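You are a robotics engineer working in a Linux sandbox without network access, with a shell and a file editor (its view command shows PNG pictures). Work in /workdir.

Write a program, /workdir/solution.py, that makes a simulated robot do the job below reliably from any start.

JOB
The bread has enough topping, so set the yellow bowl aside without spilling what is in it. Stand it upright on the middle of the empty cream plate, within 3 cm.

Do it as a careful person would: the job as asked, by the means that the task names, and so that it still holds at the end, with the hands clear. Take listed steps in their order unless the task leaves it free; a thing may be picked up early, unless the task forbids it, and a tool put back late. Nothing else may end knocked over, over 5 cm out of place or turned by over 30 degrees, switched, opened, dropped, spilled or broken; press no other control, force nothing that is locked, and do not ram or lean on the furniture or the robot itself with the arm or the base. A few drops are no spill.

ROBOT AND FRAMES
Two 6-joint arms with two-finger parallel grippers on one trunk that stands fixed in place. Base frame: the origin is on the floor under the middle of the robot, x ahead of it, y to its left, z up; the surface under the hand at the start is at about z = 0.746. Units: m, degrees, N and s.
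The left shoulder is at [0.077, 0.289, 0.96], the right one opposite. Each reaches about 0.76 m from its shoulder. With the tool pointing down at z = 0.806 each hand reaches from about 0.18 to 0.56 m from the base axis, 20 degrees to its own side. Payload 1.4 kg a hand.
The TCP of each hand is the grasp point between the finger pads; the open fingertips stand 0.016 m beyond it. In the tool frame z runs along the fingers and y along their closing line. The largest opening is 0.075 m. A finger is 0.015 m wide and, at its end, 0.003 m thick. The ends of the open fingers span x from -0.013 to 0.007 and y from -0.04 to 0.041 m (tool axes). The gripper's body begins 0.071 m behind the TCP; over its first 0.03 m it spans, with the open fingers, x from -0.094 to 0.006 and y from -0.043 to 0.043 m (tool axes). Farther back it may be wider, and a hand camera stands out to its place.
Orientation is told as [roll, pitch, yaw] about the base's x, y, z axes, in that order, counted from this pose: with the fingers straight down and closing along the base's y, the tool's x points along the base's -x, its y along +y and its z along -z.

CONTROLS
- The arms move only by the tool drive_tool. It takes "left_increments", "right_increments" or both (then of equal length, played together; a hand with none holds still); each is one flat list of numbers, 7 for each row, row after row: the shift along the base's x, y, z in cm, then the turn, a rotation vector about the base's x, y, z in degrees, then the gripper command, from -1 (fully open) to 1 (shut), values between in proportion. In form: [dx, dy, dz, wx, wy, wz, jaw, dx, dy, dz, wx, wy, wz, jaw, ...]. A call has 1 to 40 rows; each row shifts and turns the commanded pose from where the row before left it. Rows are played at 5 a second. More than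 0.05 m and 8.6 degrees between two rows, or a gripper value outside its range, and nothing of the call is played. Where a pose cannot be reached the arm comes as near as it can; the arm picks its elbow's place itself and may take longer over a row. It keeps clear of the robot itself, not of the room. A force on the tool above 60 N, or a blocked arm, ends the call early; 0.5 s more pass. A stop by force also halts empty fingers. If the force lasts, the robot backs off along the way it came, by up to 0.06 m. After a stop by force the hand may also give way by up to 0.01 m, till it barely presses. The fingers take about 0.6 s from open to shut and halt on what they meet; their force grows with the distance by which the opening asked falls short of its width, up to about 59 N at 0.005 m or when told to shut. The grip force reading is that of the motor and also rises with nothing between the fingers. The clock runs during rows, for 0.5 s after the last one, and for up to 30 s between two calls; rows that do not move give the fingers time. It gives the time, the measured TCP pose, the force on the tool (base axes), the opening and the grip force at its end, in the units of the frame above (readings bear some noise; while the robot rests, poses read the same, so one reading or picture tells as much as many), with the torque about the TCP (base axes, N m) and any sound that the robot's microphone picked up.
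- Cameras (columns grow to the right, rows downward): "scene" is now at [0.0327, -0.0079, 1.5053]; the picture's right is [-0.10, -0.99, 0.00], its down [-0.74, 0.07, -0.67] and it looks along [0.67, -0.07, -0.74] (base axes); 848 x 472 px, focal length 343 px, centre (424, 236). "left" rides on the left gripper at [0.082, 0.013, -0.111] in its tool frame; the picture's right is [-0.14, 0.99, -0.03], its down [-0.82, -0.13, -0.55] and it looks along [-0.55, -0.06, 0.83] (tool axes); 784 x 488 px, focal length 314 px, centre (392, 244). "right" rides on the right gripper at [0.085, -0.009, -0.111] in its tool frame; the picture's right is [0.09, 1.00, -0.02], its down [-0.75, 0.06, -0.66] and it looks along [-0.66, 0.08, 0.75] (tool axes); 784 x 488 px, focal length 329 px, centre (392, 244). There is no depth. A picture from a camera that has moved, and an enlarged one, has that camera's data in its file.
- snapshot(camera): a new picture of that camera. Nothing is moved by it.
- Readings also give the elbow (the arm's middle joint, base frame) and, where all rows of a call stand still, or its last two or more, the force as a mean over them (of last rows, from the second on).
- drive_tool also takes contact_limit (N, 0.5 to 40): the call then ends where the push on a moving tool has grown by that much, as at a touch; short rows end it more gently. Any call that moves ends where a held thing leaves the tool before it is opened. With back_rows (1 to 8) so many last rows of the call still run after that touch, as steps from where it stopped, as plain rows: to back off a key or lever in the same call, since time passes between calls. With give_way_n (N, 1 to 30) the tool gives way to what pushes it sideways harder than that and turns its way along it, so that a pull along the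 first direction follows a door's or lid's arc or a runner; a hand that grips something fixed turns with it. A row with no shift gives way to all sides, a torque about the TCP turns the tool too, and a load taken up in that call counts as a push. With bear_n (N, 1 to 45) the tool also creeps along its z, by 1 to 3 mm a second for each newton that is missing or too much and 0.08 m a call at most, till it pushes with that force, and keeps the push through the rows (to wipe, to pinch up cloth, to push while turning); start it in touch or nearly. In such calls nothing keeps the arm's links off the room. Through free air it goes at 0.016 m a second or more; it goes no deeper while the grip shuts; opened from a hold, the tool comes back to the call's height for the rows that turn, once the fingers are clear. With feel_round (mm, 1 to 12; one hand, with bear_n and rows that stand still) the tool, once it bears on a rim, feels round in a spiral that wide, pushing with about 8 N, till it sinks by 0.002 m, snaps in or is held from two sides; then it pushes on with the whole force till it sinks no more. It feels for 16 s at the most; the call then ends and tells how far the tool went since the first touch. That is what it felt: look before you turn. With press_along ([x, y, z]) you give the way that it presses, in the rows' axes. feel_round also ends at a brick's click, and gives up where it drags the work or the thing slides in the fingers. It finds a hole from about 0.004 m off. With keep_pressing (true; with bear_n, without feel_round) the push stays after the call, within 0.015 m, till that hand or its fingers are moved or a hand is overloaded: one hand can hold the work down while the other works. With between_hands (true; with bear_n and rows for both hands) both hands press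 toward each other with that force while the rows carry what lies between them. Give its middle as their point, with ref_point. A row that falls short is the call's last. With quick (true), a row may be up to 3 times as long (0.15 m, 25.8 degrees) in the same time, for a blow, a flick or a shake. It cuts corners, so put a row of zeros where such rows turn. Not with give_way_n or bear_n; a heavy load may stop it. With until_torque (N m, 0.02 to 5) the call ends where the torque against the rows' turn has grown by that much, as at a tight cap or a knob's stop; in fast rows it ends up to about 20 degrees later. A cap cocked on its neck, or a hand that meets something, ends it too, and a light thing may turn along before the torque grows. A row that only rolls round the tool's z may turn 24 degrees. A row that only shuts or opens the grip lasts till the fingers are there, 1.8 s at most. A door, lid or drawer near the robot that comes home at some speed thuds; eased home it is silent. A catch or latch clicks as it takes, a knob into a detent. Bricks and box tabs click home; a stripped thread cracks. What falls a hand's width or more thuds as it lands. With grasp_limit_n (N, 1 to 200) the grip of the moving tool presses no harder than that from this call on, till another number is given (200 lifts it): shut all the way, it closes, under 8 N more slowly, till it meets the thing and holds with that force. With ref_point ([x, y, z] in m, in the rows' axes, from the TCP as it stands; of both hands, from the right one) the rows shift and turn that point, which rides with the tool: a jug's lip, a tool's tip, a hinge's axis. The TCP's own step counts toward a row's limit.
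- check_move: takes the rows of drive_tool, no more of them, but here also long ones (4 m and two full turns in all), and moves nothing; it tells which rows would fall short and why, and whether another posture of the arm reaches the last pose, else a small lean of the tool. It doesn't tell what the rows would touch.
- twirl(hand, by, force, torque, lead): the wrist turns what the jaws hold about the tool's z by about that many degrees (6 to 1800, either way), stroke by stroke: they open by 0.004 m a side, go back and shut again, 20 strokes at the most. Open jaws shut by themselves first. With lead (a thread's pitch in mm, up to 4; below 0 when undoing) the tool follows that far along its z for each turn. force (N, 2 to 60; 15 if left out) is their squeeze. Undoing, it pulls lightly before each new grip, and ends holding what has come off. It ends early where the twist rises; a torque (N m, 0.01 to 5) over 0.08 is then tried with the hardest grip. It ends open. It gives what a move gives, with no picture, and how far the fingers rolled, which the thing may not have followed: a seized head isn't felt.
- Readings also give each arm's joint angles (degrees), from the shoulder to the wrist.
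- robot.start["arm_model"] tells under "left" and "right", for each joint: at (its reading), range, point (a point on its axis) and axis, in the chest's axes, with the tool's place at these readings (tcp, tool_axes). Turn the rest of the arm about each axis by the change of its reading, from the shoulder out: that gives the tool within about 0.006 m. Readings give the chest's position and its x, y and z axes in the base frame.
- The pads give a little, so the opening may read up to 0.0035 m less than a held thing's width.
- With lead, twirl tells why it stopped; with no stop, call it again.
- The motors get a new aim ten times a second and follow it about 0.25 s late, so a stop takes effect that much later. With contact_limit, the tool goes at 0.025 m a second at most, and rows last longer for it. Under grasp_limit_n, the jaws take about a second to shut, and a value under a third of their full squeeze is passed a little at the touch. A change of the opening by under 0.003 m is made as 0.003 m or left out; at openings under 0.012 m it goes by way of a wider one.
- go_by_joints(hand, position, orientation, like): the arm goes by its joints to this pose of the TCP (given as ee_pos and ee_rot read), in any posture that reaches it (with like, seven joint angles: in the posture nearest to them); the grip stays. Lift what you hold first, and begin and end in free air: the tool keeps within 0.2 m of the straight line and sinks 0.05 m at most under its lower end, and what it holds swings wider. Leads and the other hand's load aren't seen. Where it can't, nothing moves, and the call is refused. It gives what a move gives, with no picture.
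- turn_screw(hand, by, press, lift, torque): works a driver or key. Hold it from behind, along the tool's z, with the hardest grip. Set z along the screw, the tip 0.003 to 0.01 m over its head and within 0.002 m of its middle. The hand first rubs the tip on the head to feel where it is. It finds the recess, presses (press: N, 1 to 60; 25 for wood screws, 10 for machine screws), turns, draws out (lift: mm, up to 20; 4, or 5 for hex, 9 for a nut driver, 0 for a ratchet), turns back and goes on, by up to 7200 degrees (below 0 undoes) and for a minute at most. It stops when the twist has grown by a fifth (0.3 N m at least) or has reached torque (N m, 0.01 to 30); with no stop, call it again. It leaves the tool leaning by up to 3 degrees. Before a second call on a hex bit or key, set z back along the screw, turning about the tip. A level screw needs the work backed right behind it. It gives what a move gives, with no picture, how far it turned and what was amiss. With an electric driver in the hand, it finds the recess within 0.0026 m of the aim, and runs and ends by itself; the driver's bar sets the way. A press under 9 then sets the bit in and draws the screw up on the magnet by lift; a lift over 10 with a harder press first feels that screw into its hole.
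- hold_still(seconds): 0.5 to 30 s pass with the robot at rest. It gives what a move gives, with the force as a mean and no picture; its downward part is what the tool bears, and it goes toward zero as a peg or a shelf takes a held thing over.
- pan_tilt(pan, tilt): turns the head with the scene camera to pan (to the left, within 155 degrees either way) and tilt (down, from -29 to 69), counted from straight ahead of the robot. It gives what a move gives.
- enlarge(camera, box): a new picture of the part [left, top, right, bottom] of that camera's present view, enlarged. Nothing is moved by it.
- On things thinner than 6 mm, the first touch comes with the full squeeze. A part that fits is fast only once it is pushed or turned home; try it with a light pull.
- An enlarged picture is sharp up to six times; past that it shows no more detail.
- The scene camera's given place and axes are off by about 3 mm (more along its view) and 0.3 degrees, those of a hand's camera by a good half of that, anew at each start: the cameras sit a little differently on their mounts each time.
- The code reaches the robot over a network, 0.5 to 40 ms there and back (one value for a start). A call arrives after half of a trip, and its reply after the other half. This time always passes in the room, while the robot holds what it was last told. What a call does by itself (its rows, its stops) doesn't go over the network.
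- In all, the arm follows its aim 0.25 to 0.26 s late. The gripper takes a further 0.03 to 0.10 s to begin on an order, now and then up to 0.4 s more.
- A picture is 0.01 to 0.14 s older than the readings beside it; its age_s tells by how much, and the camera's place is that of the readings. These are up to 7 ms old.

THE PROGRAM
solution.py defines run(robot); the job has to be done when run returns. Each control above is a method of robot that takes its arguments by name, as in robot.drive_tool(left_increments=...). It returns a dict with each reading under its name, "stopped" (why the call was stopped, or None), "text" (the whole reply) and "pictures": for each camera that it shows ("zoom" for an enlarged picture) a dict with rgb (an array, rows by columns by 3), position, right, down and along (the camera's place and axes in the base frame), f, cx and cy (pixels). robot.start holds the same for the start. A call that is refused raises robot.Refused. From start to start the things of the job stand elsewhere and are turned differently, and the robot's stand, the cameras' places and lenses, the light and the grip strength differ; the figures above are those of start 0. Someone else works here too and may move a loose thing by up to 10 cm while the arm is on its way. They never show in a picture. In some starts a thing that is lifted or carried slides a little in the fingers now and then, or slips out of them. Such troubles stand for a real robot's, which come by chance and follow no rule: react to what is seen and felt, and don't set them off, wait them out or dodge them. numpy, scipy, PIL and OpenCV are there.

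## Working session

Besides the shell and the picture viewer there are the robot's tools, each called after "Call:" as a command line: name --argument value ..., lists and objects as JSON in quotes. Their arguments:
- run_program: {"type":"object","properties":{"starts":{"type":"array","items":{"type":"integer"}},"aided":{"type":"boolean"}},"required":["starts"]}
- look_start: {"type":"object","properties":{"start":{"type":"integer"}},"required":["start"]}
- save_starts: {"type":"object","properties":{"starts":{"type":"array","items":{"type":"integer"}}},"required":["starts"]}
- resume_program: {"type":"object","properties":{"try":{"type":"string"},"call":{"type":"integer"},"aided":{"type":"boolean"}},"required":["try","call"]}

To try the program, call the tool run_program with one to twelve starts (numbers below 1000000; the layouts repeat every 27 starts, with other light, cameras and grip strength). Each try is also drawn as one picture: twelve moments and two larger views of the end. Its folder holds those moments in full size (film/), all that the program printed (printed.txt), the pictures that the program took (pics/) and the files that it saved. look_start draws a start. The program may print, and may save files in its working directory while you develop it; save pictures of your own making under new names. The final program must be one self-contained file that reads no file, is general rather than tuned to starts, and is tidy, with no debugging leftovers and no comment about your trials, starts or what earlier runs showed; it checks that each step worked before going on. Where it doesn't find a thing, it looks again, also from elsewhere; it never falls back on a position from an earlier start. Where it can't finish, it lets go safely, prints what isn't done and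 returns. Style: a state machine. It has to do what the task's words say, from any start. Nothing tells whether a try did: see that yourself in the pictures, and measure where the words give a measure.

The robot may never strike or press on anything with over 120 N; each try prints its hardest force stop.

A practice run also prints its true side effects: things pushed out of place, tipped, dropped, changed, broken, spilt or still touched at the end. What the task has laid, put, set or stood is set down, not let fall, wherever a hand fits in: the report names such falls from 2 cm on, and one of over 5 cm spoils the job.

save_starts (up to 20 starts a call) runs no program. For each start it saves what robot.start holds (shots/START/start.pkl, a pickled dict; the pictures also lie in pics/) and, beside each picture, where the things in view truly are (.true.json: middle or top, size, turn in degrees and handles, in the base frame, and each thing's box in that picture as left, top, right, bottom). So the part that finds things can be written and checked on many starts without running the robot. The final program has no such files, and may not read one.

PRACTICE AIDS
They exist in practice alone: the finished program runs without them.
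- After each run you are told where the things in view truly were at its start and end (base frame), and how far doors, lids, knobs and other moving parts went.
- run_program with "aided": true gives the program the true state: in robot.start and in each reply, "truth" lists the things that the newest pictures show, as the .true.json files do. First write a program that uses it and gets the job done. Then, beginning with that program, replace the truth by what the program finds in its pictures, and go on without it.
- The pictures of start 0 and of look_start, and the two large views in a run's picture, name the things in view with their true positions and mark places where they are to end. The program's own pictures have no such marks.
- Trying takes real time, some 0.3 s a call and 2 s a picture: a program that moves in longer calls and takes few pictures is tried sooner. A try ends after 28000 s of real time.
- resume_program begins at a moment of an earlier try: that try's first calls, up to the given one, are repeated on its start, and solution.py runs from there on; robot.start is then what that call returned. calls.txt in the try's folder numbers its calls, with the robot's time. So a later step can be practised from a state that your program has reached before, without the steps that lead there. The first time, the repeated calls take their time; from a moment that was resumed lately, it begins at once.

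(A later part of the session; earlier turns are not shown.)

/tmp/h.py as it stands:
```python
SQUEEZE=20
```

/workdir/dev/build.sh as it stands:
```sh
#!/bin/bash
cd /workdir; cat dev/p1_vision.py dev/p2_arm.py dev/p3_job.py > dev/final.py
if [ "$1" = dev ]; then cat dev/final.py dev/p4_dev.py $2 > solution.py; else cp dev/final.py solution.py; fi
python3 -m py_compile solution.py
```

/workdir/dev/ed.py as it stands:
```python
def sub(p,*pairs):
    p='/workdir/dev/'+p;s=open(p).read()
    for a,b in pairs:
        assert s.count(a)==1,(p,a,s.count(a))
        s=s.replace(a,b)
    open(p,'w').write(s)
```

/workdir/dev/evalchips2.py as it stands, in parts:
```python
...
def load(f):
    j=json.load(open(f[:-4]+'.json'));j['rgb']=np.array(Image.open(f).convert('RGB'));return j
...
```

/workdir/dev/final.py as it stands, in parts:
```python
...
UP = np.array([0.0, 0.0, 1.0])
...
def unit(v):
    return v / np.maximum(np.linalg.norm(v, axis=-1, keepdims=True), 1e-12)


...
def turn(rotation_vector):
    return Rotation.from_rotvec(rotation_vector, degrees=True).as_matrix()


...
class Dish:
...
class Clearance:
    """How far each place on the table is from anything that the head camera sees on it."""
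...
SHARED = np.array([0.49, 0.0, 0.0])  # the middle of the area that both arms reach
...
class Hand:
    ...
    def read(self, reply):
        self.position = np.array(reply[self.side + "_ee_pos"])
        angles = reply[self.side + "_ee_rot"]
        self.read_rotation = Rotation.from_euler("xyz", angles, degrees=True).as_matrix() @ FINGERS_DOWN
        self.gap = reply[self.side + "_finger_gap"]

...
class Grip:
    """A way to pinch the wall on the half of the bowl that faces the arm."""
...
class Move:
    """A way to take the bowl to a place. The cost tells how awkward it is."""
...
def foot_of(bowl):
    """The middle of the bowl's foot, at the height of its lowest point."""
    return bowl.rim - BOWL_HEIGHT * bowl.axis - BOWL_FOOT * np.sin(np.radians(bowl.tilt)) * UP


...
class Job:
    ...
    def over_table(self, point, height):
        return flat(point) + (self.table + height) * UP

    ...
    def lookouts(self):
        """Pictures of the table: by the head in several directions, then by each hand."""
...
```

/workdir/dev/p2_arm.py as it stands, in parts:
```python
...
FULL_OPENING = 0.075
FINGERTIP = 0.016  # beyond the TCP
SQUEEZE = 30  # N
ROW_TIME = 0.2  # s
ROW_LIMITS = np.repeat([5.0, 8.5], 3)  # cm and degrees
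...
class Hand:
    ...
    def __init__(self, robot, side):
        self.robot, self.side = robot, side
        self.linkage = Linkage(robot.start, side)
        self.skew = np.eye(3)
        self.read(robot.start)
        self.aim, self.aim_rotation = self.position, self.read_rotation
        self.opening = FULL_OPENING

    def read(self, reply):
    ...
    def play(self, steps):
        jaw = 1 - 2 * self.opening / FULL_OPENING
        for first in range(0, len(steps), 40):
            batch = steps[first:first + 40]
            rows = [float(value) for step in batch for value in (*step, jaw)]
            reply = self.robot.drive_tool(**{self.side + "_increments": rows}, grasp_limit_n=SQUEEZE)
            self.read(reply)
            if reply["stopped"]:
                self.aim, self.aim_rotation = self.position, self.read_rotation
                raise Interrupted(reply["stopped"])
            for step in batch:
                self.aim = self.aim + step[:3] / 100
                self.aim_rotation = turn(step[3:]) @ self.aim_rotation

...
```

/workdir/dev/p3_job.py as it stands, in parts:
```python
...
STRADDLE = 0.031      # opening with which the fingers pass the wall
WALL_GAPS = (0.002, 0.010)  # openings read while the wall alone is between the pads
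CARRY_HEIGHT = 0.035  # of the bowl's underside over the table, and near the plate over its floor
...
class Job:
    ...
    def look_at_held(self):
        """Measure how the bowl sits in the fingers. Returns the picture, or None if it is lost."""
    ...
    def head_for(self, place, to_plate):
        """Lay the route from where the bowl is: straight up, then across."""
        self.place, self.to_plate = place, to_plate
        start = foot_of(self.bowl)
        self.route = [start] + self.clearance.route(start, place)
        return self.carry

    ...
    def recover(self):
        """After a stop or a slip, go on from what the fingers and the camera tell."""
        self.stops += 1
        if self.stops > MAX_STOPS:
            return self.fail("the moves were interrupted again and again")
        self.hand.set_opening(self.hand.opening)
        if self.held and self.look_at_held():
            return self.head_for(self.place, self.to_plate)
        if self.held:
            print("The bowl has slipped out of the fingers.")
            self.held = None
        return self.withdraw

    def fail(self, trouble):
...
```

```bash
cd /workdir && for s in 41 8; do echo == $s; n=$(grep -n -m1 RECOVER runs/042_start$s/log.txt | cut -d: -f1); sed -n "$((n-8)),$((n+22))p" runs/042_start$s/log.txt | cut -c1-210; done
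```

```text
== 41
  #19 snapshot left |  bowl [577, -53, 779] t2 y-2.0 | plate [497, 227, 763] t0 y-144.0
      chips same 3/10
      find_bowl [579, -54, 808] t2.2 s0.66/0.78
   HELD [-6, -56, -3] [-0.4  -0.24 -0.88] depth 18.7
CARRY
  #20 29.1 l n7 p [546, -4, 815] lag [-4, 3, -15] F [5, -2, -2] gap 0.005 10.3 q [54, 42, 103, 57] 
  #21 30.5 l n2 p [547, -3, 823] lag [-4, 4, -13] F [-1, 2, -2] gap 0.0018 26.4 q [54, 43, 104, 57] 
   HELD [-6, -56, -3] [-0.4  -0.24 -0.88] depth 18.7
RECOVER
  #22 31.8 l n4 p [547, -3, 823] lag [-4, 4, -13] F [0, 0, -2] gap 0.0018 27.1 q [54, 43, 104, 57] 
WITHDRAW
  #23 snapshot left |  bowl [576, -54, 779] t1 y3.0 | plate [497, 227, 763] t0 y-144.0
      chips same 3/14
      find_bowl [578, -56, 809] t1.1 s0.58/0.70
  #24 32.7 l n1 p [545, -6, 826] lag [-2, 4, -10] F [12, -7, -1] gap 0.0016 25.6 q [54, 43, 104, 57] 
  #25 34.3 l n4 p [535, -10, 856] lag [2, 0, -7] F [2, 0, 0] gap 0.0 5.5 q [56, 45, 104, 58] stopped in row 4 (left hand): the held thing left the tool; the commanded pose is now the measured one stopped in row
RECOVER
  #26 35.6 l n4 p [535, -10, 856] lag [0, 0, 0] F [1, -1, 0] gap 0.0 6.1 q [56, 45, 104, 58] 
WITHDRAW
  #27 36.5 l n2 p [534, -8, 872] lag [-2, 1, -10] F [-1, 2, -2] gap 0.0 5.9 q [52, 50, 104, 58] 
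SURVEY
  #28 44.3 l n36 p [250, 458, 980] lag [0, -2, 0] F [-2, -2, -2] gap 0.0 6.0 q [103, 75, 89, -34] 
  #29 snapshot scene |  bowl [571, -65, 778] t0 y6.0 | plate [497, 227, 763] t0 y-144.0
      find_bowl [565, -69, 813] t0.6 s1.00/1.00
  #30 enlarge scene |  bowl [571, -65, 778] t0 y6.0 | plate [497, 227, 763] t0 y-144.0
      find_bowl [567, -70, 809] t0.3 s0.91/1.00
  #31 enlarge scene |  bowl [571, -65, 778] t0 y6.0 | plate [497, 227, 763] t0 y-144.0
      plate_rims [494, 222, 776] t0.2 s1.00/1.00 ; [758, 38, 772] t0.9 s0.60/1.00
  #32 enlarge scene |  bowl [571, -65, 778] t0 y6.0 | plate [497, 227, 763] t0 y-144.0
      plate_rims [495, 222, 775] t0.4 s1.00/1.00
PLAN
== 8
  #19 33.5 l n4 p [499, -62, 791] lag [4, 0, 6] F [-4, 5, 1] gap 0.0061 12.5 q [54, 42, 82, -56] 
  #20 snapshot left |  bowl [557, -62, 777] t1 y42.0 | plate [561, 158, 761] t0 y154.0
      chips same 9/14
      find_bowl [552, -71, 813] t1.2 s0.78/0.80
   HELD [-5, 57, -9] [-0.26  0.23 -0.94] depth 22.8
CARRY
  #21 36.1 l n7 p [496, -58, 819] lag [-3, 3, -11] F [2, -1, -2] gap 0.0019 24.6 q [53, 46, 82, -56] 
   HELD [-5, 57, -9] [-0.26  0.23 -0.94] depth 22.8
RECOVER
  #22 37.4 l n4 p [496, -58, 819] lag [-3, 3, -11] F [0, -1, -2] gap 0.0019 24.4 q [53, 46, 82, -56] 
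WITHDRAW
  #23 snapshot left |  bowl [560, -63, 777] t0 y41.0 | plate [561, 158, 761] t0 y154.0
      chips same 2/14
      find_bowl [556, -69, 814] t0.1 s0.66/0.67
  #24 38.2 l n1 p [496, -55, 819] lag [-6, 2, -13] F [-2, 1, -2] gap 0.0019 24.2 q [53, 46, 82, -56] 
  #25 40.1 l n4 p [495, -51, 854] lag [-2, -3, -7] F [-2, 1, 1] gap 0.0 2.0 q [53, 49, 82, -56] stopped in row 4 (left hand): the held thing left the tool; the commanded pose is now the measured one stopped in 
RECOVER
  #26 41.4 l n4 p [495, -52, 854] lag [0, 0, 0] F [0, 0, 0] gap 0.0 2.2 q [53, 49, 82, -56] 
WITHDRAW
  #27 42.5 l n3 p [496, -51, 888] lag [0, 0, 1] F [-6, 4, -2] gap 0.0 1.6 q [47, 56, 82, -56] 
SURVEY
  #28 49.0 l n30 p [252, 458, 980] lag [2, -1, 0] F [-2, -3, -3] gap 0.0 2.7 q [106, 72, 90, -34] 
  #29 snapshot scene |  bowl [558, -53, 777] t0 y36.0 | plate [561, 158, 761] t0 y154.0
      find_bowl [548, -47, 816] t3.0 s0.93/1.00
  #30 enlarge scene |  bowl [558, -53, 777] t0 y36.0 | plate [561, 158, 761] t0 y154.0
      find_bowl [554, -47, 808] t0.6 s0.90/1.00
  #31 enlarge scene |  bowl [558, -53, 777] t0 y36.0 | plate [561, 158, 761] t0 y154.0
      plate_rims [555, 164, 778] t1.2 s0.93/1.00 ; [770, -6, 777] t1.5 s0.68/1.00
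  #32 enlarge scene |  bowl [558, -53, 777] t0 y36.0 | plate [561, 158, 761] t0 y154.0
      plate_rims [555, 164, 778] t0.5 s1.00/1.00 ; [555, 163, 778] t0.4 s1.00/1.00
PLAN
```

```bash
cd /workdir && cat dev/ed.py && python3 - <<'E'
import sys; sys.path.insert(0,'dev')
from ed import sub
sub('p2_arm.py',
 ("SQUEEZE = 30  # N\n", "SQUEEZE, FIRM_SQUEEZE = 20, 32  # N: at first, and once the bowl has slipped out\n"),
 ("        self.opening = FULL_OPENING\n", "        self.opening, self.squeeze = FULL_OPENING, SQUEEZE\n"),
 ("""            rows = [float(value) for step in batch for value in (*step, jaw)]
            reply = self.robot.drive_tool(**{self.side + "_increments": rows}, grasp_limit_n=SQUEEZE)
""","""            rows = [float(value) for step in batch for value in (*step, jaw)]
            reply = self.robot.drive_tool(**{self.side + "_increments": rows},
                                          grasp_limit_n=self.squeeze)
"""))
sub('p3_job.py',
 ("WALL_GAPS = (0.002, 0.010)","WALL_GAPS = (0.001, 0.010)"),
 ("""        if self.held and self.look_at_held():
            return self.head_for(self.place, self.to_plate)
        if self.held:
            print("The bowl has slipped out of the fingers.")
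            self.held = None
        return self.withdraw
""","""        if not self.held:
            return self.withdraw
        if self.look_at_held():
            return self.head_for(self.place, self.to_plate)
        print("The bowl has slipped out of the fingers.")
        for hand in self.hands:
            hand.squeeze = FIRM_SQUEEZE
        return self.release
"""))
E
for s in 41 8 66; do echo == $s; grep -E "PLAN |SKEW|plate_rims|left the tool|RECOVER" runs/042_start$s/log.txt | head -9 | cut -c1-200; done; sed -n 18,26p runs/042_start41/calls.txt | cut -c1-150
```

```text
def sub(p,*pairs):
    p='/workdir/dev/'+p;s=open(p).read()
    for a,b in pairs:
        assert s.count(a)==1,(p,a,s.count(a))
        s=s.replace(a,b)
    open(p,'w').write(s)
== 41
      plate_rims [497, 223, 771] t0.6 s1.00/1.00 ; [761, 38, 769] t0.9 s0.64/1.00
      plate_rims [495, 222, 775] t0.4 s1.00/1.00
   PLAN left Grip(side=-1, around=30, swing=22) put 22 place [495, 222, 767] True table 0.7573 heap [7, -20, 0]
   SKEW [-0.5  0.6  0.1] table 0.757
RECOVER
  #25 34.3 l n4 p [535, -10, 856] lag [2, 0, -7] F [2, 0, 0] gap 0.0 5.5 q [56, 45, 104, 58] stopped in row 4 (left hand): the held thing left the tool; the commanded pose is now the measured one stop
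RECOVER
      plate_rims [494, 222, 776] t0.2 s1.00/1.00 ; [758, 38, 772] t0.9 s0.60/1.00
      plate_rims [495, 222, 775] t0.4 s1.00/1.00
== 8
      plate_rims [557, 164, 774] t0.2 s0.90/1.00 ; [781, -6, 766] t0.7 s0.62/1.00
      plate_rims [555, 163, 778] t0.3 s1.00/1.00
   PLAN left Grip(side=1, around=30, swing=15) put 15 place [555, 163, 769] True table 0.7591 heap [14, 4, 0]
   SKEW [1.9 3.4 0.2] table 0.7619
RECOVER
  #25 40.1 l n4 p [495, -51, 854] lag [-2, -3, -7] F [-2, 1, 1] gap 0.0 2.0 q [53, 49, 82, -56] stopped in row 4 (left hand): the held thing left the tool; the commanded pose is now the measured one s
RECOVER
      plate_rims [555, 164, 778] t1.2 s0.93/1.00 ; [770, -6, 777] t1.5 s0.68/1.00
      plate_rims [555, 164, 778] t0.5 s1.00/1.00 ; [555, 163, 778] t0.4 s1.00/1.00
== 66
      plate_rims [533, 160, 772] t1.0 s0.79/1.00
      plate_rims [529, 159, 779] t0.3 s0.96/1.00
   PLAN right Grip(side=-1, around=30, swing=15) put 30 place [430, -90, 759] False table 0.7594 heap [14, -18, 0]
   SKEW [ 1.  -0.4 -0.2] table 0.757
      plate_rims [531, 160, 775] t1.7 s0.91/1.00
      plate_rims [529, 159, 780] t0.3 s0.96/1.00
   PLAN left Grip(side=1, around=15, swing=15) put 15 place [529, 159, 767] True table 0.757 heap [21, -10, 0]
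   SKEW [-0.4  0.9  0.3] table 0.7588
  #62 83.0 l n9 p [426, 59, 836] lag [-3, -1, -5] F [-1, 0, 0] gap 0.0 0.1 q [104, 28, 77, -72] stopped in row 9 (left hand): the held thing left the tool; the commanded pose is now the measured one h
18 27.0 s drive_tool
19 27.0 s snapshot
20 29.1 s drive_tool
21 30.5 s drive_tool
22 31.8 s drive_tool
23 31.8 s snapshot
24 32.7 s drive_tool
25 34.3 s drive_tool
26 35.6 s drive_tool
```

```bash
cd /workdir && ls shots | head -3 && python3 - <<'E'
import pickle,glob,json,numpy as np
st=pickle.load(open(sorted(glob.glob('shots/*/start.pkl'))[0],'rb'))
am=json.dumps(st['arm_model'],default=lambda a:np.asarray(a).tolist())
open('/tmp/h.py','w').write(f'''
import json as _json
_AM=_json.loads({am!r})
_run0=run
def run(robot):
    robot.start.setdefault('arm_model',_AM)
    _run0(robot)
def _hook(job,spy):
    h=job.hand=job.hands[0];job.head=(0,54);job.table=0.757;job.picks=1
    h.skew=turn([-0.5,0.6,0.1]);h.opening=0.0;h.aim=h.position-np.array([-4,4,-13])/1000
    job.plate=Dish(np.array([.495,.222,.775]),UP);job.bowl=Dish(np.array([.579,-.054,.808]),UP)
    job.heap=np.array([.007,-.02,0]);job.grip=Grip(-1,30,22);job.place=np.array([.495,.222,.767]);job.to_plate=True
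    job.move=Move(0,h,job.grip,Grip(-1,22,22),job.place);job.origin=foot_of(job.bowl);job.taken_at=h.rotation
    job.held=Dish(np.array([-6,-56,-3])/1000,unit(np.array([-.4,-.24,-.88])))
    spy.state='x'
    job.clearance=Clearance(next(job.lookouts()),job.over_table(SHARED,0),(job.bowl,job.plate))
    job.clearance.distance[:]=0.2
    s=job.survey
    def first():
        job.survey=s
        return job.recover
    job.survey=first
''')
E
dev/build.sh dev /tmp/h.py
```

```text
0
1
10
```

Call:
resume_program --try "042_start41" --call 21 --aided true

```text
start 41: the program ran to its end; ended at 108 s after 73 calls; force stops 0; side effects: none; picture: runs/045_start41/film.png
truly, at the start (base frame, m): yellow bowl middle [0.568, -0.051, 0.778], turned -9.0 degrees; plate middle [0.497, 0.227, 0.763], turned -144.0 degrees; chocolate chip middle [0.566, -0.055, 0.763], turned -97.0 degrees; chocolate chip middle [0.577, -0.063, 0.763], turned 49.0 degrees; chocolate chip middle [0.589, -0.055, 0.763], turned -47.0 degrees; chocolate chip middle [0.553, -0.076, 0.764], turned 31.0 degrees; chocolate chip middle [0.715, 0.054, 0.78], turned -164.0 degrees; chocolate chip middle [0.589, -0.065, 0.766], turned -123.0 degrees
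truly, at the end (base frame, m): yellow bowl middle [0.501, 0.22, 0.789], turned 37.0 degrees; plate middle [0.5, 0.227, 0.763], turned -144.0 degrees; chocolate chip middle [0.504, 0.228, 0.773], turned -1.0 degrees; chocolate chip middle [0.519, 0.243, 0.773], turned -78.0 degrees; chocolate chip middle [0.49, 0.203, 0.773], turned -17.0 degrees; chocolate chip middle [0.483, 0.195, 0.775], turned 81.0 degrees; chocolate chip middle [0.508, 0.217, 0.773], turned 29.0 degrees; chocolate chip middle [0.527, 0.236, 0.774], turned 130.0 degrees; chocolate chip middle [0.517, 0.226, 0.774], turned 20.0 degrees; chocolate chip middle [0.502, 0.206, 0.773], turned -61.0 degrees; chocolate chip middle [0.518, 0.215, 0.775], turned 47.0 degrees; chocolate chip middle [0.498, 0.194, 0.774], turned 67.0 degrees; chocolate chip middle [0.515, 0.206, 0.773], turned 12.0 degrees; chocolate chip middle [0.527, 0.219, 0.773], turned -34.0 degrees; chocolate chip middle [0.525, 0.209, 0.775], turned 20.0 degrees; chocolate chip middle [0.51, 0.197, 0.773], turned -30.0 degrees
The bowl has slid in the fingers; it is set down for a new hold.
The bowl stands 29.5 cm from the plate's middle.
The bowl stands 0.7 cm from the plate's middle.
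Done: the bowl stands upright on the middle of the plate, and no spill is seen.
```

```bash
cd /workdir && sed -n 1,50p runs/045_start41/log.txt | cut -c1-190
```

```text
  #1 snapshot scene |  bowl [576, -54, 779] t1 y3.0 | plate [497, 227, 763] t0 y-144.0
RECOVER
  #2 31.9 l n4 p [546, -3, 823] lag [-4, 4, -13] F [-1, 0, -2] gap 0.0018 25.9 q [54, 43, 104, 57] 
  #3 snapshot left |  bowl [577, -54, 779] t1 y3.0 | plate [497, 227, 763] t0 y-144.0
      find_bowl [578, -56, 809] t1.2 s0.58/0.70
   HELD [6, -57, 27] [-0.41 -0.22 -0.89] depth -13.7
CARRY
   HELD [6, -57, 27] [-0.41 -0.22 -0.89] depth -13.7
LOWER
  #4 32.9 l n2 p [543, -1, 823] lag [-3, 3, -10] F [5, -4, -1] gap 0.0018 26.2 q [59, 39, 104, 57] 
  #5 snapshot left |  bowl [575, -50, 779] t1 y4.0 | plate [497, 227, 763] t0 y-144.0
      chips same 14/14
      find_bowl [576, -54, 809] t0.7 s0.58/0.71
  #6 33.8 l n1 p [543, -3, 824] lag [-3, 5, -5] F [-3, 3, -1] gap 0.0016 25.5 q [59, 40, 104, 57] 
   HELD [5, -57, 29] [-0.41 -0.24 -0.88] depth -13.8
TOUCH_DOWN
  #7 34.5 l n1 p [544, -3, 825] lag [-2, 4, -2] F [0, 0, -1] gap 0.0014 25.1 q [59, 39, 104, 57] 
  #8 35.2 l n1 p [546, -4, 825] lag [-1, 3, 1] F [1, 0, 0] gap 0.0014 25.1 q [59, 39, 104, 57] 
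  #9 35.9 l n1 p [546, -5, 825] lag [0, 2, 4] F [0, 0, 2] gap 0.0014 25.1 q [59, 38, 104, 57] 
  #10 36.6 l n1 p [547, -6, 824] lag [0, 1, 7] F [1, 0, 1] gap 0.0014 24.5 q [59, 38, 104, 57] 
  #11 37.4 l n1 p [547, -6, 821] lag [0, 1, 6] F [2, -1, 2] gap 0.0016 25.5 q [60, 37, 104, 57] 
  #12 38.1 l n1 p [548, -7, 821] lag [2, 1, 9] F [2, -1, 1] gap 0.0016 25.9 q [60, 36, 104, 57] 
  #13 38.8 l n1 p [549, -8, 820] lag [3, 0, 12] F [-1, 0, 2] gap 0.0016 25.5 q [60, 36, 104, 57] 
  #14 39.7 l n2 p [549, -8, 821] lag [2, 0, 3] F [-4, 3, 0] gap 0.0018 26.3 q [60, 36, 104, 57] 
   HELD [5, -57, 29] [-0.41 -0.24 -0.88] depth -13.8
RELEASE
  #15 41.9 l n2 p [550, -6, 821] lag [3, 1, 3] F [0, 0, 0] gap 0.0126 0.1 q [60, 36, 104, 57] 
  #16 43.0 l n2 p [550, -6, 821] lag [3, 1, 3] F [0, 1, 0] gap 0.0227 0.0 q [60, 36, 104, 57] 
WITHDRAW
  #17 snapshot left |  bowl [582, -57, 778] t0 y4.0 | plate [497, 227, 763] t0 y-144.0
      chips same 12/14
      find_bowl [583, -60, 807] t0.1 s0.67/0.74
  #18 44.3 l n3 p [550, -13, 839] lag [0, 0, 6] F [-6, 5, 1] gap 0.0227 0.1 q [55, 41, 104, 57] 
  #19 45.6 l n4 p [535, -11, 853] lag [0, 1, -7] F [12, -7, 0] gap 0.0227 0.1 q [58, 43, 105, 58] 
  #20 46.5 l n2 p [532, -10, 870] lag [-3, 2, -12] F [0, 0, -2] gap 0.0227 0.2 q [55, 47, 105, 58] 
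SURVEY
  #21 54.2 l n36 p [250, 459, 979] lag [-1, -1, -1] F [-2, -2, -2] gap 0.0227 0.1 q [102, 75, 87, -35] 
  #22 snapshot scene |  bowl [582, -57, 778] t0 y4.0 | plate [497, 227, 763] t0 y-144.0
      find_bowl [577, -61, 812] t2.3 s1.00/1.00
  #23 enlarge scene |  bowl [582, -57, 778] t0 y4.0 | plate [497, 227, 763] t0 y-144.0
      find_bowl [578, -62, 810] t0.5 s0.83/1.00
  #24 enlarge scene |  bowl [582, -57, 778] t0 y4.0 | plate [497, 227, 763] t0 y-144.0
      plate_rims [494, 222, 776] t0.2 s1.00/1.00 ; [760, 37, 770] t1.7 s0.64/1.00
  #25 enlarge scene |  bowl [582, -57, 778] t0 y4.0 | plate [497, 227, 763] t0 y-144.0
      plate_rims [495, 222, 775] t0.3 s1.00/1.00
PLAN
   PLAN left Grip(side=-1, around=30, swing=28) put 28 place [495, 222, 767] True table 0.757 heap [7, -20, 0]
APPROACH
  #26 64.0 l n37 p [511, -15, 872] lag [0, 1, 4] F [-4, 5, 0] gap 0.0307 0.1 q [66, 40, 110, 60] 
  #27 snapshot left |  bowl [582, -57, 778] t0 y4.0 | plate [497, 227, 763] t0 y-144.0
```

```bash
cd /workdir && n=$(grep -n -m1 RECOVER runs/042_start66/log.txt | cut -d: -f1); sed -n "$((n-9)),$((n+6))p" runs/042_start66/log.txt | cut -c1-200; python3 - <<'E'
import re
L=open('/workdir/runs/042_start66/log.txt').read().split('RECOVER')[0]
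m=re.findall(r'HELD (\[.*?\]) \[(.*?)\]',L)[-1]
s=open('/tmp/h.py').read()
s=s.replace("[-6,-56,-3]",m[0]).replace("[-.4,-.24,-.88]",str([float(x) for x in m[1].split()]))
s=s.replace("turn([-0.5,0.6,0.1])","turn([-0.4,0.9,0.3])").replace("np.array([-4,4,-13])/1000","0").replace("[.495,.222,.775]","[.529,.159,.778]").replace("[.495,.222,.767]","[.529,.159,.767]").replace("[.579,-.054,.808]","[.43,-.09,.808]").replace("Grip(-1,30,22)","Grip(1,15,15)").replace("Grip(-1,22,22)","Grip(1,15,15)").replace("[.007,-.02,0]","[.021,-.01,0]")
open('/tmp/h.py','w').write(s)
E
dev/build.sh dev /tmp/h.py
```

```text
CARRY
  #59 79.0 l n7 p [387, -51, 819] lag [-4, 5, -14] F [0, 0, -2] gap 0.0061 11.2 q [82, 42, 78, -72] 
  #60 79.9 l n2 p [387, -51, 825] lag [-4, 6, -14] F [0, -1, -2] gap 0.0061 10.4 q [81, 43, 78, -72] 
  #61 snapshot left |  bowl [429, -81, 812] t7 y35.0 | plate [532, 157, 769] t0 y163.0
      chips same 14/14
      find_bowl [432, -85, 838] t7.0 s0.78/0.79
   HELD [-7, 57, -1] [-0.29  0.27 -0.92] depth 18.7
CARRY
  #62 83.0 l n9 p [426, 59, 836] lag [-3, -1, -5] F [-1, 0, 0] gap 0.0 0.1 q [104, 28, 77, -72] stopped in row 9 (left hand): the held thing left the tool; the commanded pose is now the measured one h
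RECOVER
  #63 84.3 l n4 p [426, 59, 836] lag [0, 0, 0] F [-1, 0, 0] gap 0.0 0.0 q [104, 28, 77, -72] 
WITHDRAW
  #64 snapshot left |  bowl [498, 28, 785] t0 y48.0 | plate [532, 157, 769] t0 y163.0
      chips same 0/14
      find_bowl None
  #65 85.3 l n2 p [421, 63, 841] lag [-3, 1, -9] F [-1, -1, -1] gap 0.0 0.1 q [104, 30, 77, -72] 
```

Call:
resume_program --try "042_start66" --call 62 --aided true

```text
start 66: the program ran to its end; ended at 137 s after 54 calls; force stops 0; side effects: chip bowl was pushed out of place; picture: runs/046_start66/film.png
truly, at the start (base frame, m): yellow bowl middle [0.507, -0.279, 0.785], turned 9.0 degrees; plate middle [0.532, 0.157, 0.769], turned 163.0 degrees; chocolate chip middle [0.477, -0.287, 0.77], turned 65.0 degrees; chocolate chip middle [0.489, -0.272, 0.769], turned 9.0 degrees; chocolate chip middle [0.504, -0.261, 0.769], turned -51.0 degrees; chocolate chip middle [0.494, -0.298, 0.769], turned 74.0 degrees; chocolate chip middle [0.506, -0.283, 0.769], turned -80.0 degrees; chocolate chip middle [0.5, -0.307, 0.77], turned 48.0 degrees; chocolate chip middle [0.512, -0.272, 0.769], turned 5.0 degrees; chocolate chip middle [0.523, -0.299, 0.779], turned 165.0 degrees; chocolate chip middle [0.519, -0.287, 0.769], turned 67.0 degrees; chocolate chip middle [0.512, -0.307, 0.769], turned -87.0 degrees; chocolate chip middle [0.519, -0.307, 0.773], turned 80.0 degrees; chocolate chip middle [0.532, -0.303, 0.782], turned 73.0 degrees; chocolate chip middle [0.523, -0.315, 0.776], turned -28.0 degrees; chocolate chip middle [0.523, -0.295, 0.769], turned -32.0 degrees
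truly, at the end (base frame, m): yellow bowl middle [0.532, 0.157, 0.795], turned 58.0 degrees; plate middle [0.534, 0.156, 0.769], turned 163.0 degrees; pink bowl middle [0.613, 0.575, 0.785], turned -65.0 degrees; chocolate chip middle [0.518, 0.173, 0.779], turned 67.0 degrees; chocolate chip middle [0.516, 0.161, 0.779], turned 123.0 degrees
The bowl has slipped out of the fingers.
The bowl stands 13.3 cm from the plate's middle.
The bowl stands 0.1 cm from the plate's middle.
Done: the bowl stands upright on the middle of the plate, and no spill is seen.
```

```bash
cd /workdir && dev/build.sh && cp solution.py dev/candidate2.py && wc -l solution.py && awk 'length>110' solution.py; grep -nE "truth|open\(|pickle|_log|start [0-9]" solution.py; python3 -m pyflakes solution.py 2>&1 | head
```

```text
1003 solution.py
python3.13: No module named pyflakes
```

Call:
run_program --starts '[405,406,407,408,409,410,411,412,413,414,415,416]'

```text
start 405: the program ran to its end; ended at 72 s after 52 calls; force stops 0; side effects: none; picture: runs/047_start405/film.png
truly, at the start (base frame, m): yellow bowl middle [0.645, -0.184, 0.771], turned 133.0 degrees; plate middle [0.603, 0.014, 0.756], turned -97.0 degrees; chocolate chip middle [0.651, -0.15, 0.769], turned -162.0 degrees; chocolate chip middle [0.645, -0.17, 0.755], turned -169.0 degrees; chocolate chip middle [0.652, -0.16, 0.765], turned -70.0 degrees; chocolate chip middle [0.649, -0.162, 0.755], turned 93.0 degrees; chocolate chip middle [0.65, -0.148, 0.759], turned -46.0 degrees; chocolate chip middle [0.649, -0.182, 0.755], turned 45.0 degrees; chocolate chip middle [0.65, -0.202, 0.755], turned 133.0 degrees; chocolate chip middle [0.665, -0.151, 0.763], turned 97.0 degrees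; chocolate chip middle [0.668, -0.184, 0.756], turned -162.0 degrees; chocolate chip middle [0.669, -0.204, 0.756], turned -170.0 degrees; chocolate chip middle [0.672, -0.174, 0.756], turned 173.0 degrees
truly, at the end (base frame, m): yellow bowl middle [0.603, 0.014, 0.781], turned 105.0 degrees; plate middle [0.603, 0.014, 0.756], turned -97.0 degrees
The bowl stands 20.1 cm from the plate's middle.
The bowl stands 0.2 cm from the plate's middle.
Done: the bowl stands upright on the middle of the plate, and no spill is seen.

start 406: the program ran to its end; ended at 60 s after 52 calls; force stops 0; side effects: none; picture: runs/047_start406/film.png
truly, at the start (base frame, m): yellow bowl middle [0.433, -0.141, 0.776], turned -28.0 degrees; plate middle [0.545, 0.195, 0.761], turned 9.0 degrees; chocolate chip middle [0.424, -0.179, 0.768], turned -65.0 degrees; chocolate chip middle [0.438, -0.175, 0.774], turned 36.0 degrees; chocolate chip middle [0.426, -0.171, 0.765], turned 43.0 degrees; chocolate chip middle [0.431, -0.175, 0.762], turned -147.0 degrees; chocolate chip middle [0.434, -0.167, 0.77], turned 128.0 degrees; chocolate chip middle [0.419, -0.166, 0.761], turned -124.0 degrees; chocolate chip middle [0.423, -0.125, 0.761], turned -28.0 degrees; chocolate chip middle [0.41, -0.16, 0.761], turned 11.0 degrees; chocolate chip middle [0.441, -0.125, 0.761], turned -88.0 degrees; chocolate chip middle [0.445, -0.171, 0.761], turned -108.0 degrees; chocolate chip middle [0.436, -0.163, 0.76], turned -68.0 degrees; chocolate chip middle [0.411, -0.148, 0.761], turned 37.0 degrees; chocolate chip middle [0.448, -0.161, 0.764], turned -143.0 degrees; chocolate chip middle [0.437, -0.155, 0.761], turned 30.0 degrees
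truly, at the end (base frame, m): yellow bowl middle [0.554, 0.197, 0.787], turned 22.0 degrees; plate middle [0.545, 0.195, 0.761], turned 9.0 degrees; pink bowl middle [0.568, 0.655, 0.776], turned -69.0 degrees; chocolate chip middle [0.546, 0.214, 0.771], turned -34.0 degrees; chocolate chip middle [0.535, 0.201, 0.771], turned 27.0 degrees; chocolate chip middle [0.529, 0.187, 0.771], turned 86.0 degrees; chocolate chip middle [0.557, 0.207, 0.771], turned 24.0 degrees; chocolate chip middle [0.553, 0.193, 0.771], turned -59.0 degrees; chocolate chip middle [0.542, 0.18, 0.772], turned 65.0 degrees; chocolate chip middle [0.572, 0.21, 0.771], turned -6.0 degrees
The bowl stands 35.3 cm from the plate's middle.
The bowl stands 1.3 cm from the plate's middle.
Done: the bowl stands upright on the middle of the plate, and no spill is seen.

start 407: the program ran to its end; ended at 106 s after 91 calls; force stops 0; side effects: chip bowl was pushed out of place; chip bowl was pushed out of place; chip bowl was pushed out of place; picture: runs/047_start407/film.png
truly, at the start (base frame, m): yellow bowl middle [0.523, -0.219, 0.766], turned -74.0 degrees; plate middle [0.571, 0.198, 0.751], turned 83.0 degrees; chocolate chip middle [0.502, -0.246, 0.764], turned -10.0 degrees; chocolate chip middle [0.506, -0.237, 0.76], turned 82.0 degrees; chocolate chip middle [0.524, -0.252, 0.751], turned -6.0 degrees; chocolate chip middle [0.52, -0.243, 0.753], turned 171.0 degrees; chocolate chip middle [0.516, -0.232, 0.751], turned -16.0 degrees; chocolate chip middle [0.529, -0.24, 0.751], turned -113.0 degrees; chocolate chip middle [0.531, -0.223, 0.75], turned -78.0 degrees; chocolate chip middle [0.512, -0.19, 0.752], turned -18.0 degrees
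truly, at the end (base frame, m): yellow bowl middle [0.579, 0.195, 0.777], turned 22.0 degrees; plate middle [0.572, 0.198, 0.751], turned 83.0 degrees; chocolate chip middle [0.564, 0.219, 0.761], turned 128.0 degrees
The bowl stands 41.9 cm from the plate's middle.
The bowl stands 32.1 cm from the plate's middle.
The bowl stands 1.0 cm from the plate's middle.
Done: the bowl stands upright on the middle of the plate, and no spill is seen.

start 408: the program ran to its end; ended at 109 s after 91 calls; force stops 0; side effects: none; picture: runs/047_start408/film.png
truly, at the start (base frame, m): yellow bowl middle [0.564, -0.134, 0.777], turned -151.0 degrees; plate middle [0.622, 0.206, 0.761], turned -67.0 degrees
truly, at the end (base frame, m): yellow bowl middle [0.631, 0.196, 0.787], turned 87.0 degrees; plate middle [0.622, 0.206, 0.761], turned -67.0 degrees
The bowl stands 34.5 cm from the plate's middle.
The bowl stands 28.6 cm from the plate's middle.
The bowl stands 1.5 cm from the plate's middle.
Done: the bowl stands upright on the middle of the plate, and no spill is seen.

start 409: the program ran to its end; ended at 104 s after 87 calls; force stops 0; side effects: none; picture: runs/047_start409/film.png
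truly, at the start (base frame, m): yellow bowl middle [0.476, -0.155, 0.776], turned -175.0 degrees; plate middle [0.624, 0.153, 0.76], turned 164.0 degrees; chocolate chip middle [0.462, -0.119, 0.767], turned 148.0 degrees; chocolate chip middle [0.453, -0.13, 0.773], turned -110.0 degrees; chocolate chip middle [0.45, -0.129, 0.763], turned 6.0 degrees; chocolate chip middle [0.461, -0.135, 0.77], turned -18.0 degrees; chocolate chip middle [0.484, -0.127, 0.761], turned -135.0 degrees; chocolate chip middle [0.461, -0.139, 0.76], turned 145.0 degrees; chocolate chip middle [0.464, -0.146, 0.76], turned -117.0 degrees; chocolate chip middle [0.49, -0.138, 0.76], turned -110.0 degrees; chocolate chip middle [0.477, -0.151, 0.76], turned 97.0 degrees; chocolate chip middle [0.506, -0.149, 0.761], turned -118.0 degrees; chocolate chip middle [0.471, -0.162, 0.76], turned -178.0 degrees; chocolate chip middle [0.493, -0.163, 0.76], turned -175.0 degrees; chocolate chip middle [0.478, -0.173, 0.76], turned 126.0 degrees
truly, at the end (base frame, m): yellow bowl middle [0.626, 0.15, 0.786], turned 48.0 degrees; plate middle [0.624, 0.153, 0.76], turned 164.0 degrees; pink bowl middle [0.526, 0.651, 0.776], turned -91.0 degrees
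The bowl stands 34.2 cm from the plate's middle.
The bowl stands 30.9 cm from the plate's middle.
The bowl stands 0.6 cm from the plate's middle.
Done: the bowl stands upright on the middle of the plate, and no spill is seen.

start 410: the program ran to its end; ended at 105 s after 91 calls; force stops 0; side effects: none; picture: runs/047_start410/film.png
truly, at the start (base frame, m): yellow bowl middle [0.516, -0.127, 0.777], turned 135.0 degrees; plate middle [0.529, 0.233, 0.762], turned 14.0 degrees; chocolate chip middle [0.521, -0.093, 0.775], turned -160.0 degrees; chocolate chip middle [0.519, -0.091, 0.765], turned -44.0 degrees; chocolate chip middle [0.507, -0.104, 0.765], turned 21.0 degrees; chocolate chip middle [0.522, -0.103, 0.771], turned -69.0 degrees; chocolate chip middle [0.535, -0.094, 0.769], turned 98.0 degrees; chocolate chip middle [0.503, -0.14, 0.762], turned 76.0 degrees; chocolate chip middle [0.515, -0.113, 0.762], turned -167.0 degrees; chocolate chip middle [0.536, -0.107, 0.762], turned 40.0 degrees; chocolate chip middle [0.521, -0.146, 0.762], turned 135.0 degrees; chocolate chip middle [0.52, -0.126, 0.762], turned 47.0 degrees; chocolate chip middle [0.543, -0.116, 0.762], turned 175.0 degrees; chocolate chip middle [0.54, -0.147, 0.763], turned -168.0 degrees; chocolate chip middle [0.538, -0.127, 0.762], turned -160.0 degrees
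truly, at the end (base frame, m): yellow bowl middle [0.54, 0.231, 0.788], turned 39.0 degrees; plate middle [0.529, 0.233, 0.762], turned 14.0 degrees; chocolate chip middle [0.528, 0.245, 0.772], turned -25.0 degrees; chocolate chip middle [0.521, 0.228, 0.772], turned 33.0 degrees; chocolate chip middle [0.54, 0.24, 0.772], turned 14.0 degrees; chocolate chip middle [0.518, 0.212, 0.773], turned 99.0 degrees; chocolate chip middle [0.552, 0.248, 0.772], turned -25.0 degrees; chocolate chip middle [0.539, 0.227, 0.772], turned -49.0 degrees; chocolate chip middle [0.549, 0.232, 0.772], turned 105.0 degrees; chocolate chip middle [0.567, 0.249, 0.773], turned 132.0 degrees; chocolate chip middle [0.535, 0.209, 0.773], turned 80.0 degrees; chocolate chip middle [0.56, 0.239, 0.772], turned -85.0 degrees; chocolate chip middle [0.556, 0.228, 0.772], turned -9.0 degrees; chocolate chip middle [0.563, 0.232, 0.775], turned -168.0 degrees; chocolate chip middle [0.571, 0.237, 0.773], turned -35.0 degrees; chocolate chip middle [0.544, 0.203, 0.773], turned 101.0 degrees
The bowl stands 36.0 cm from the plate's middle.
The bowl stands 30.2 cm from the plate's middle.
The bowl stands 1.4 cm from the plate's middle.
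Done: the bowl stands upright on the middle of the plate, and no spill is seen.

start 411: the program ran to its end; ended at 67 s after 51 calls; force stops 0; side effects: none; picture: runs/047_start411/film.png
truly, at the start (base frame, m): yellow bowl middle [0.535, -0.277, 0.772], turned 151.0 degrees; plate middle [0.599, 0.022, 0.757], turned -177.0 degrees; chocolate chip middle [0.511, -0.254, 0.757], turned -140.0 degrees; chocolate chip middle [0.53, -0.242, 0.77], turned -144.0 degrees; chocolate chip middle [0.516, -0.266, 0.757], turned 113.0 degrees; chocolate chip middle [0.52, -0.257, 0.759], turned 37.0 degrees; chocolate chip middle [0.522, -0.247, 0.757], turned 72.0 degrees; chocolate chip middle [0.534, -0.251, 0.766], turned -52.0 degrees; chocolate chip middle [0.528, -0.24, 0.76], turned -28.0 degrees; chocolate chip middle [0.527, -0.279, 0.756], turned 148.0 degrees; chocolate chip middle [0.526, -0.292, 0.757], turned 92.0 degrees; chocolate chip middle [0.53, -0.263, 0.757], turned -151.0 degrees; chocolate chip middle [0.531, -0.254, 0.756], turned 111.0 degrees; chocolate chip middle [0.538, -0.274, 0.757], turned 63.0 degrees; chocolate chip middle [0.544, -0.239, 0.764], turned 114.0 degrees; chocolate chip middle [0.545, -0.293, 0.756], turned 151.0 degrees
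truly, at the end (base frame, m): yellow bowl middle [0.606, 0.027, 0.782], turned 110.0 degrees; plate middle [0.599, 0.022, 0.757], turned -177.0 degrees
The bowl stands 30.4 cm from the plate's middle.
The bowl stands 1.0 cm from the plate's middle.
Done: the bowl stands upright on the middle of the plate, and no spill is seen.

start 412: the program ran to its end; ended at 116 s after 94 calls; force stops 0; side effects: none; picture: runs/047_start412/film.png
truly, at the start (base frame, m): yellow bowl middle [0.524, -0.278, 0.773], turned -135.0 degrees; plate middle [0.638, 0.091, 0.758], turned 76.0 degrees; chocolate chip middle [0.537, -0.29, 0.758], turned 166.0 degrees
truly, at the end (base frame, m): yellow bowl middle [0.641, 0.092, 0.784], turned 81.0 degrees; plate middle [0.638, 0.091, 0.758], turned 76.0 degrees; pink bowl middle [0.608, 0.584, 0.773], turned -76.0 degrees
The bowl stands 38.5 cm from the plate's middle.
The bowl stands 27.1 cm from the plate's middle.
The bowl stands 0.6 cm from the plate's middle.
Done: the bowl stands upright on the middle of the plate, and no spill is seen.

start 413: the program ran to its end; ended at 61 s after 51 calls; force stops 0; side effects: chip bowl was pushed out of place; picture: runs/047_start413/film.png
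truly, at the start (base frame, m): yellow bowl middle [0.557, -0.059, 0.777], turned 45.0 degrees; plate middle [0.561, 0.158, 0.761], turned 154.0 degrees; chocolate chip middle [0.537, -0.083, 0.762], turned 101.0 degrees; chocolate chip middle [0.544, -0.046, 0.761], turned -14.0 degrees; chocolate chip middle [0.557, -0.081, 0.761], turned 110.0 degrees; chocolate chip middle [0.558, -0.063, 0.761], turned -44.0 degrees; chocolate chip middle [0.556, -0.05, 0.761], turned 41.0 degrees; chocolate chip middle [0.568, -0.086, 0.762], turned 85.0 degrees; chocolate chip middle [0.571, -0.059, 0.761], turned 103.0 degrees; chocolate chip middle [0.577, -0.079, 0.761], turned -51.0 degrees; chocolate chip middle [0.581, -0.065, 0.771], turned -159.0 degrees; chocolate chip middle [0.583, -0.074, 0.765], turned 117.0 degrees; chocolate chip middle [0.572, -0.044, 0.761], turned 6.0 degrees; chocolate chip middle [0.579, -0.062, 0.761], turned 5.0 degrees; chocolate chip middle [0.58, -0.05, 0.764], turned -69.0 degrees; chocolate chip middle [0.591, -0.064, 0.774], turned 109.0 degrees
truly, at the end (base frame, m): yellow bowl middle [0.563, 0.158, 0.787], turned 58.0 degrees; plate middle [0.564, 0.157, 0.761], turned 153.0 degrees; pink bowl middle [0.562, 0.672, 0.777], turned -65.0 degrees
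The bowl stands 21.7 cm from the plate's middle.
The bowl stands 0.4 cm from the plate's middle.
Done: the bowl stands upright on the middle of the plate, and no spill is seen.

start 414: the program ran to its end; ended at 108 s after 91 calls; force stops 0; side effects: none; picture: runs/047_start414/film.png
truly, at the start (base frame, m): yellow bowl middle [0.576, -0.148, 0.776], turned 138.0 degrees; plate middle [0.511, 0.203, 0.761], turned 53.0 degrees; chocolate chip middle [0.564, -0.161, 0.761], turned 79.0 degrees
truly, at the end (base frame, m): yellow bowl middle [0.514, 0.194, 0.787], turned 53.0 degrees; plate middle [0.511, 0.203, 0.761], turned 53.0 degrees; pink bowl middle [0.516, 0.678, 0.776], turned -141.0 degrees; chocolate chip middle [0.498, 0.205, 0.771], turned -13.0 degrees; chocolate chip middle [0.521, 0.213, 0.772], turned -2.0 degrees; chocolate chip middle [0.495, 0.187, 0.771], turned 49.0 degrees; chocolate chip middle [0.511, 0.202, 0.771], turned 34.0 degrees; chocolate chip middle [0.528, 0.208, 0.774], turned -95.0 degrees; chocolate chip middle [0.536, 0.213, 0.773], turned 139.0 degrees; chocolate chip middle [0.514, 0.191, 0.771], turned -39.0 degrees; chocolate chip middle [0.523, 0.197, 0.771], turned 133.0 degrees; chocolate chip middle [0.497, 0.17, 0.772], turned 118.0 degrees; chocolate chip middle [0.531, 0.198, 0.771], turned 8.0 degrees; chocolate chip middle [0.54, 0.202, 0.773], turned -96.0 degrees; chocolate chip middle [0.528, 0.189, 0.772], turned -91.0 degrees; chocolate chip middle [0.512, 0.173, 0.772], turned 101.0 degrees
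The bowl stands 35.6 cm from the plate's middle.
The bowl stands 24.1 cm from the plate's middle.
The bowl stands 1.0 cm from the plate's middle.
Done: the bowl stands upright on the middle of the plate, and no spill is seen.

start 415: the program ran to its end; ended at 112 s after 93 calls; force stops 0; side effects: none; picture: runs/047_start415/film.png
truly, at the start (base frame, m): yellow bowl middle [0.54, -0.081, 0.772], turned -166.0 degrees; plate middle [0.677, 0.199, 0.756], turned -104.0 degrees; chocolate chip middle [0.536, -0.089, 0.756], turned -170.0 degrees; chocolate chip middle [0.569, -0.07, 0.757], turned -109.0 degrees; chocolate chip middle [0.545, -0.099, 0.756], turned 135.0 degrees
truly, at the end (base frame, m): yellow bowl middle [0.682, 0.194, 0.782], turned 64.0 degrees; plate middle [0.677, 0.199, 0.756], turned -104.0 degrees
The bowl stands 31.1 cm from the plate's middle.
The bowl stands 31.4 cm from the plate's middle.
The bowl stands 1.0 cm from the plate's middle.
Done: the bowl stands upright on the middle of the plate, and no spill is seen.

start 416: the program ran to its end; ended at 60 s after 48 calls; force stops 0; side effects: none; picture: runs/047_start416/film.png
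truly, at the start (base frame, m): yellow bowl middle [0.515, -0.135, 0.783], turned 15.0 degrees; plate middle [0.531, 0.13, 0.768], turned -71.0 degrees; chocolate chip middle [0.497, -0.13, 0.768], turned 15.0 degrees; chocolate chip middle [0.505, -0.155, 0.768], turned 80.0 degrees; chocolate chip middle [0.512, -0.164, 0.768], turned 55.0 degrees; chocolate chip middle [0.515, -0.139, 0.768], turned -73.0 degrees; chocolate chip middle [0.51, -0.118, 0.768], turned -44.0 degrees; chocolate chip middle [0.523, -0.163, 0.768], turned -80.0 degrees; chocolate chip middle [0.534, -0.153, 0.777], turned 172.0 degrees; chocolate chip middle [0.531, -0.161, 0.772], turned 87.0 degrees; chocolate chip middle [0.535, -0.168, 0.775], turned -21.0 degrees; chocolate chip middle [0.519, -0.128, 0.768], turned 12.0 degrees; chocolate chip middle [0.543, -0.156, 0.781], turned 80.0 degrees; chocolate chip middle [0.528, -0.142, 0.768], turned 73.0 degrees; chocolate chip middle [0.533, -0.149, 0.767], turned -25.0 degrees; chocolate chip middle [0.54, -0.139, 0.771], turned -99.0 degrees
truly, at the end (base frame, m): yellow bowl middle [0.531, 0.128, 0.794], turned 49.0 degrees; plate middle [0.531, 0.13, 0.768], turned -71.0 degrees
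The bowl stands 26.5 cm from the plate's middle.
The bowl stands 0.4 cm from the plate's middle.
Done: the bowl stands upright on the middle of the plate, and no spill is seen.
```

```bash
cd /workdir && cat > dev/montage.py <<'E'
import sys,glob,cv2,numpy as np
d=sys.argv[1];fs=[f for f in sorted(glob.glob(f'runs/{d}/pics/*.png')) if ('left' in f or 'right' in f) and not f.split('/')[-1].startswith('000')]
ims=[]
for f in fs:
    im=cv2.imread(f);r=im.astype(float);w=r[...,1:].mean(2);y=(w-r[...,0])/(w+12)>0.45
    n,l,s,c=cv2.connectedComponentsWithStats(y.astype(np.uint8))
    if n<2: continue
    k=1+s[1:,4].argmax();cx,cy=s[k,0]+s[k,2]//2,s[k,1]+s[k,3]//2;h=150
    p=cv2.copyMakeBorder(im,h,h,h,h,0)[cy:cy+2*h,cx:cx+2*h].copy()
    p=(255*(p/255.)**0.7).astype(np.uint8);p=cv2.resize(p,(250,250))
    cv2.putText(p,f.split('/')[-1][:-4],(3,14),0,0.5,(0,0,255),1);ims.append(p)
while len(ims)%6: ims.append(ims[0]*0)
cv2.imwrite(sys.argv[2],np.vstack([np.hstack(ims[i:i+6]) for i in range(0,len(ims),6)]))
E
python3 dev/montage.py 047_start407 /tmp/m407.png; python3 dev/montage.py 047_start413 /tmp/m413.png; ls runs/047_start407
```

```text
calls.txt
film
film.png
pics
printed.txt
solution.py
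```

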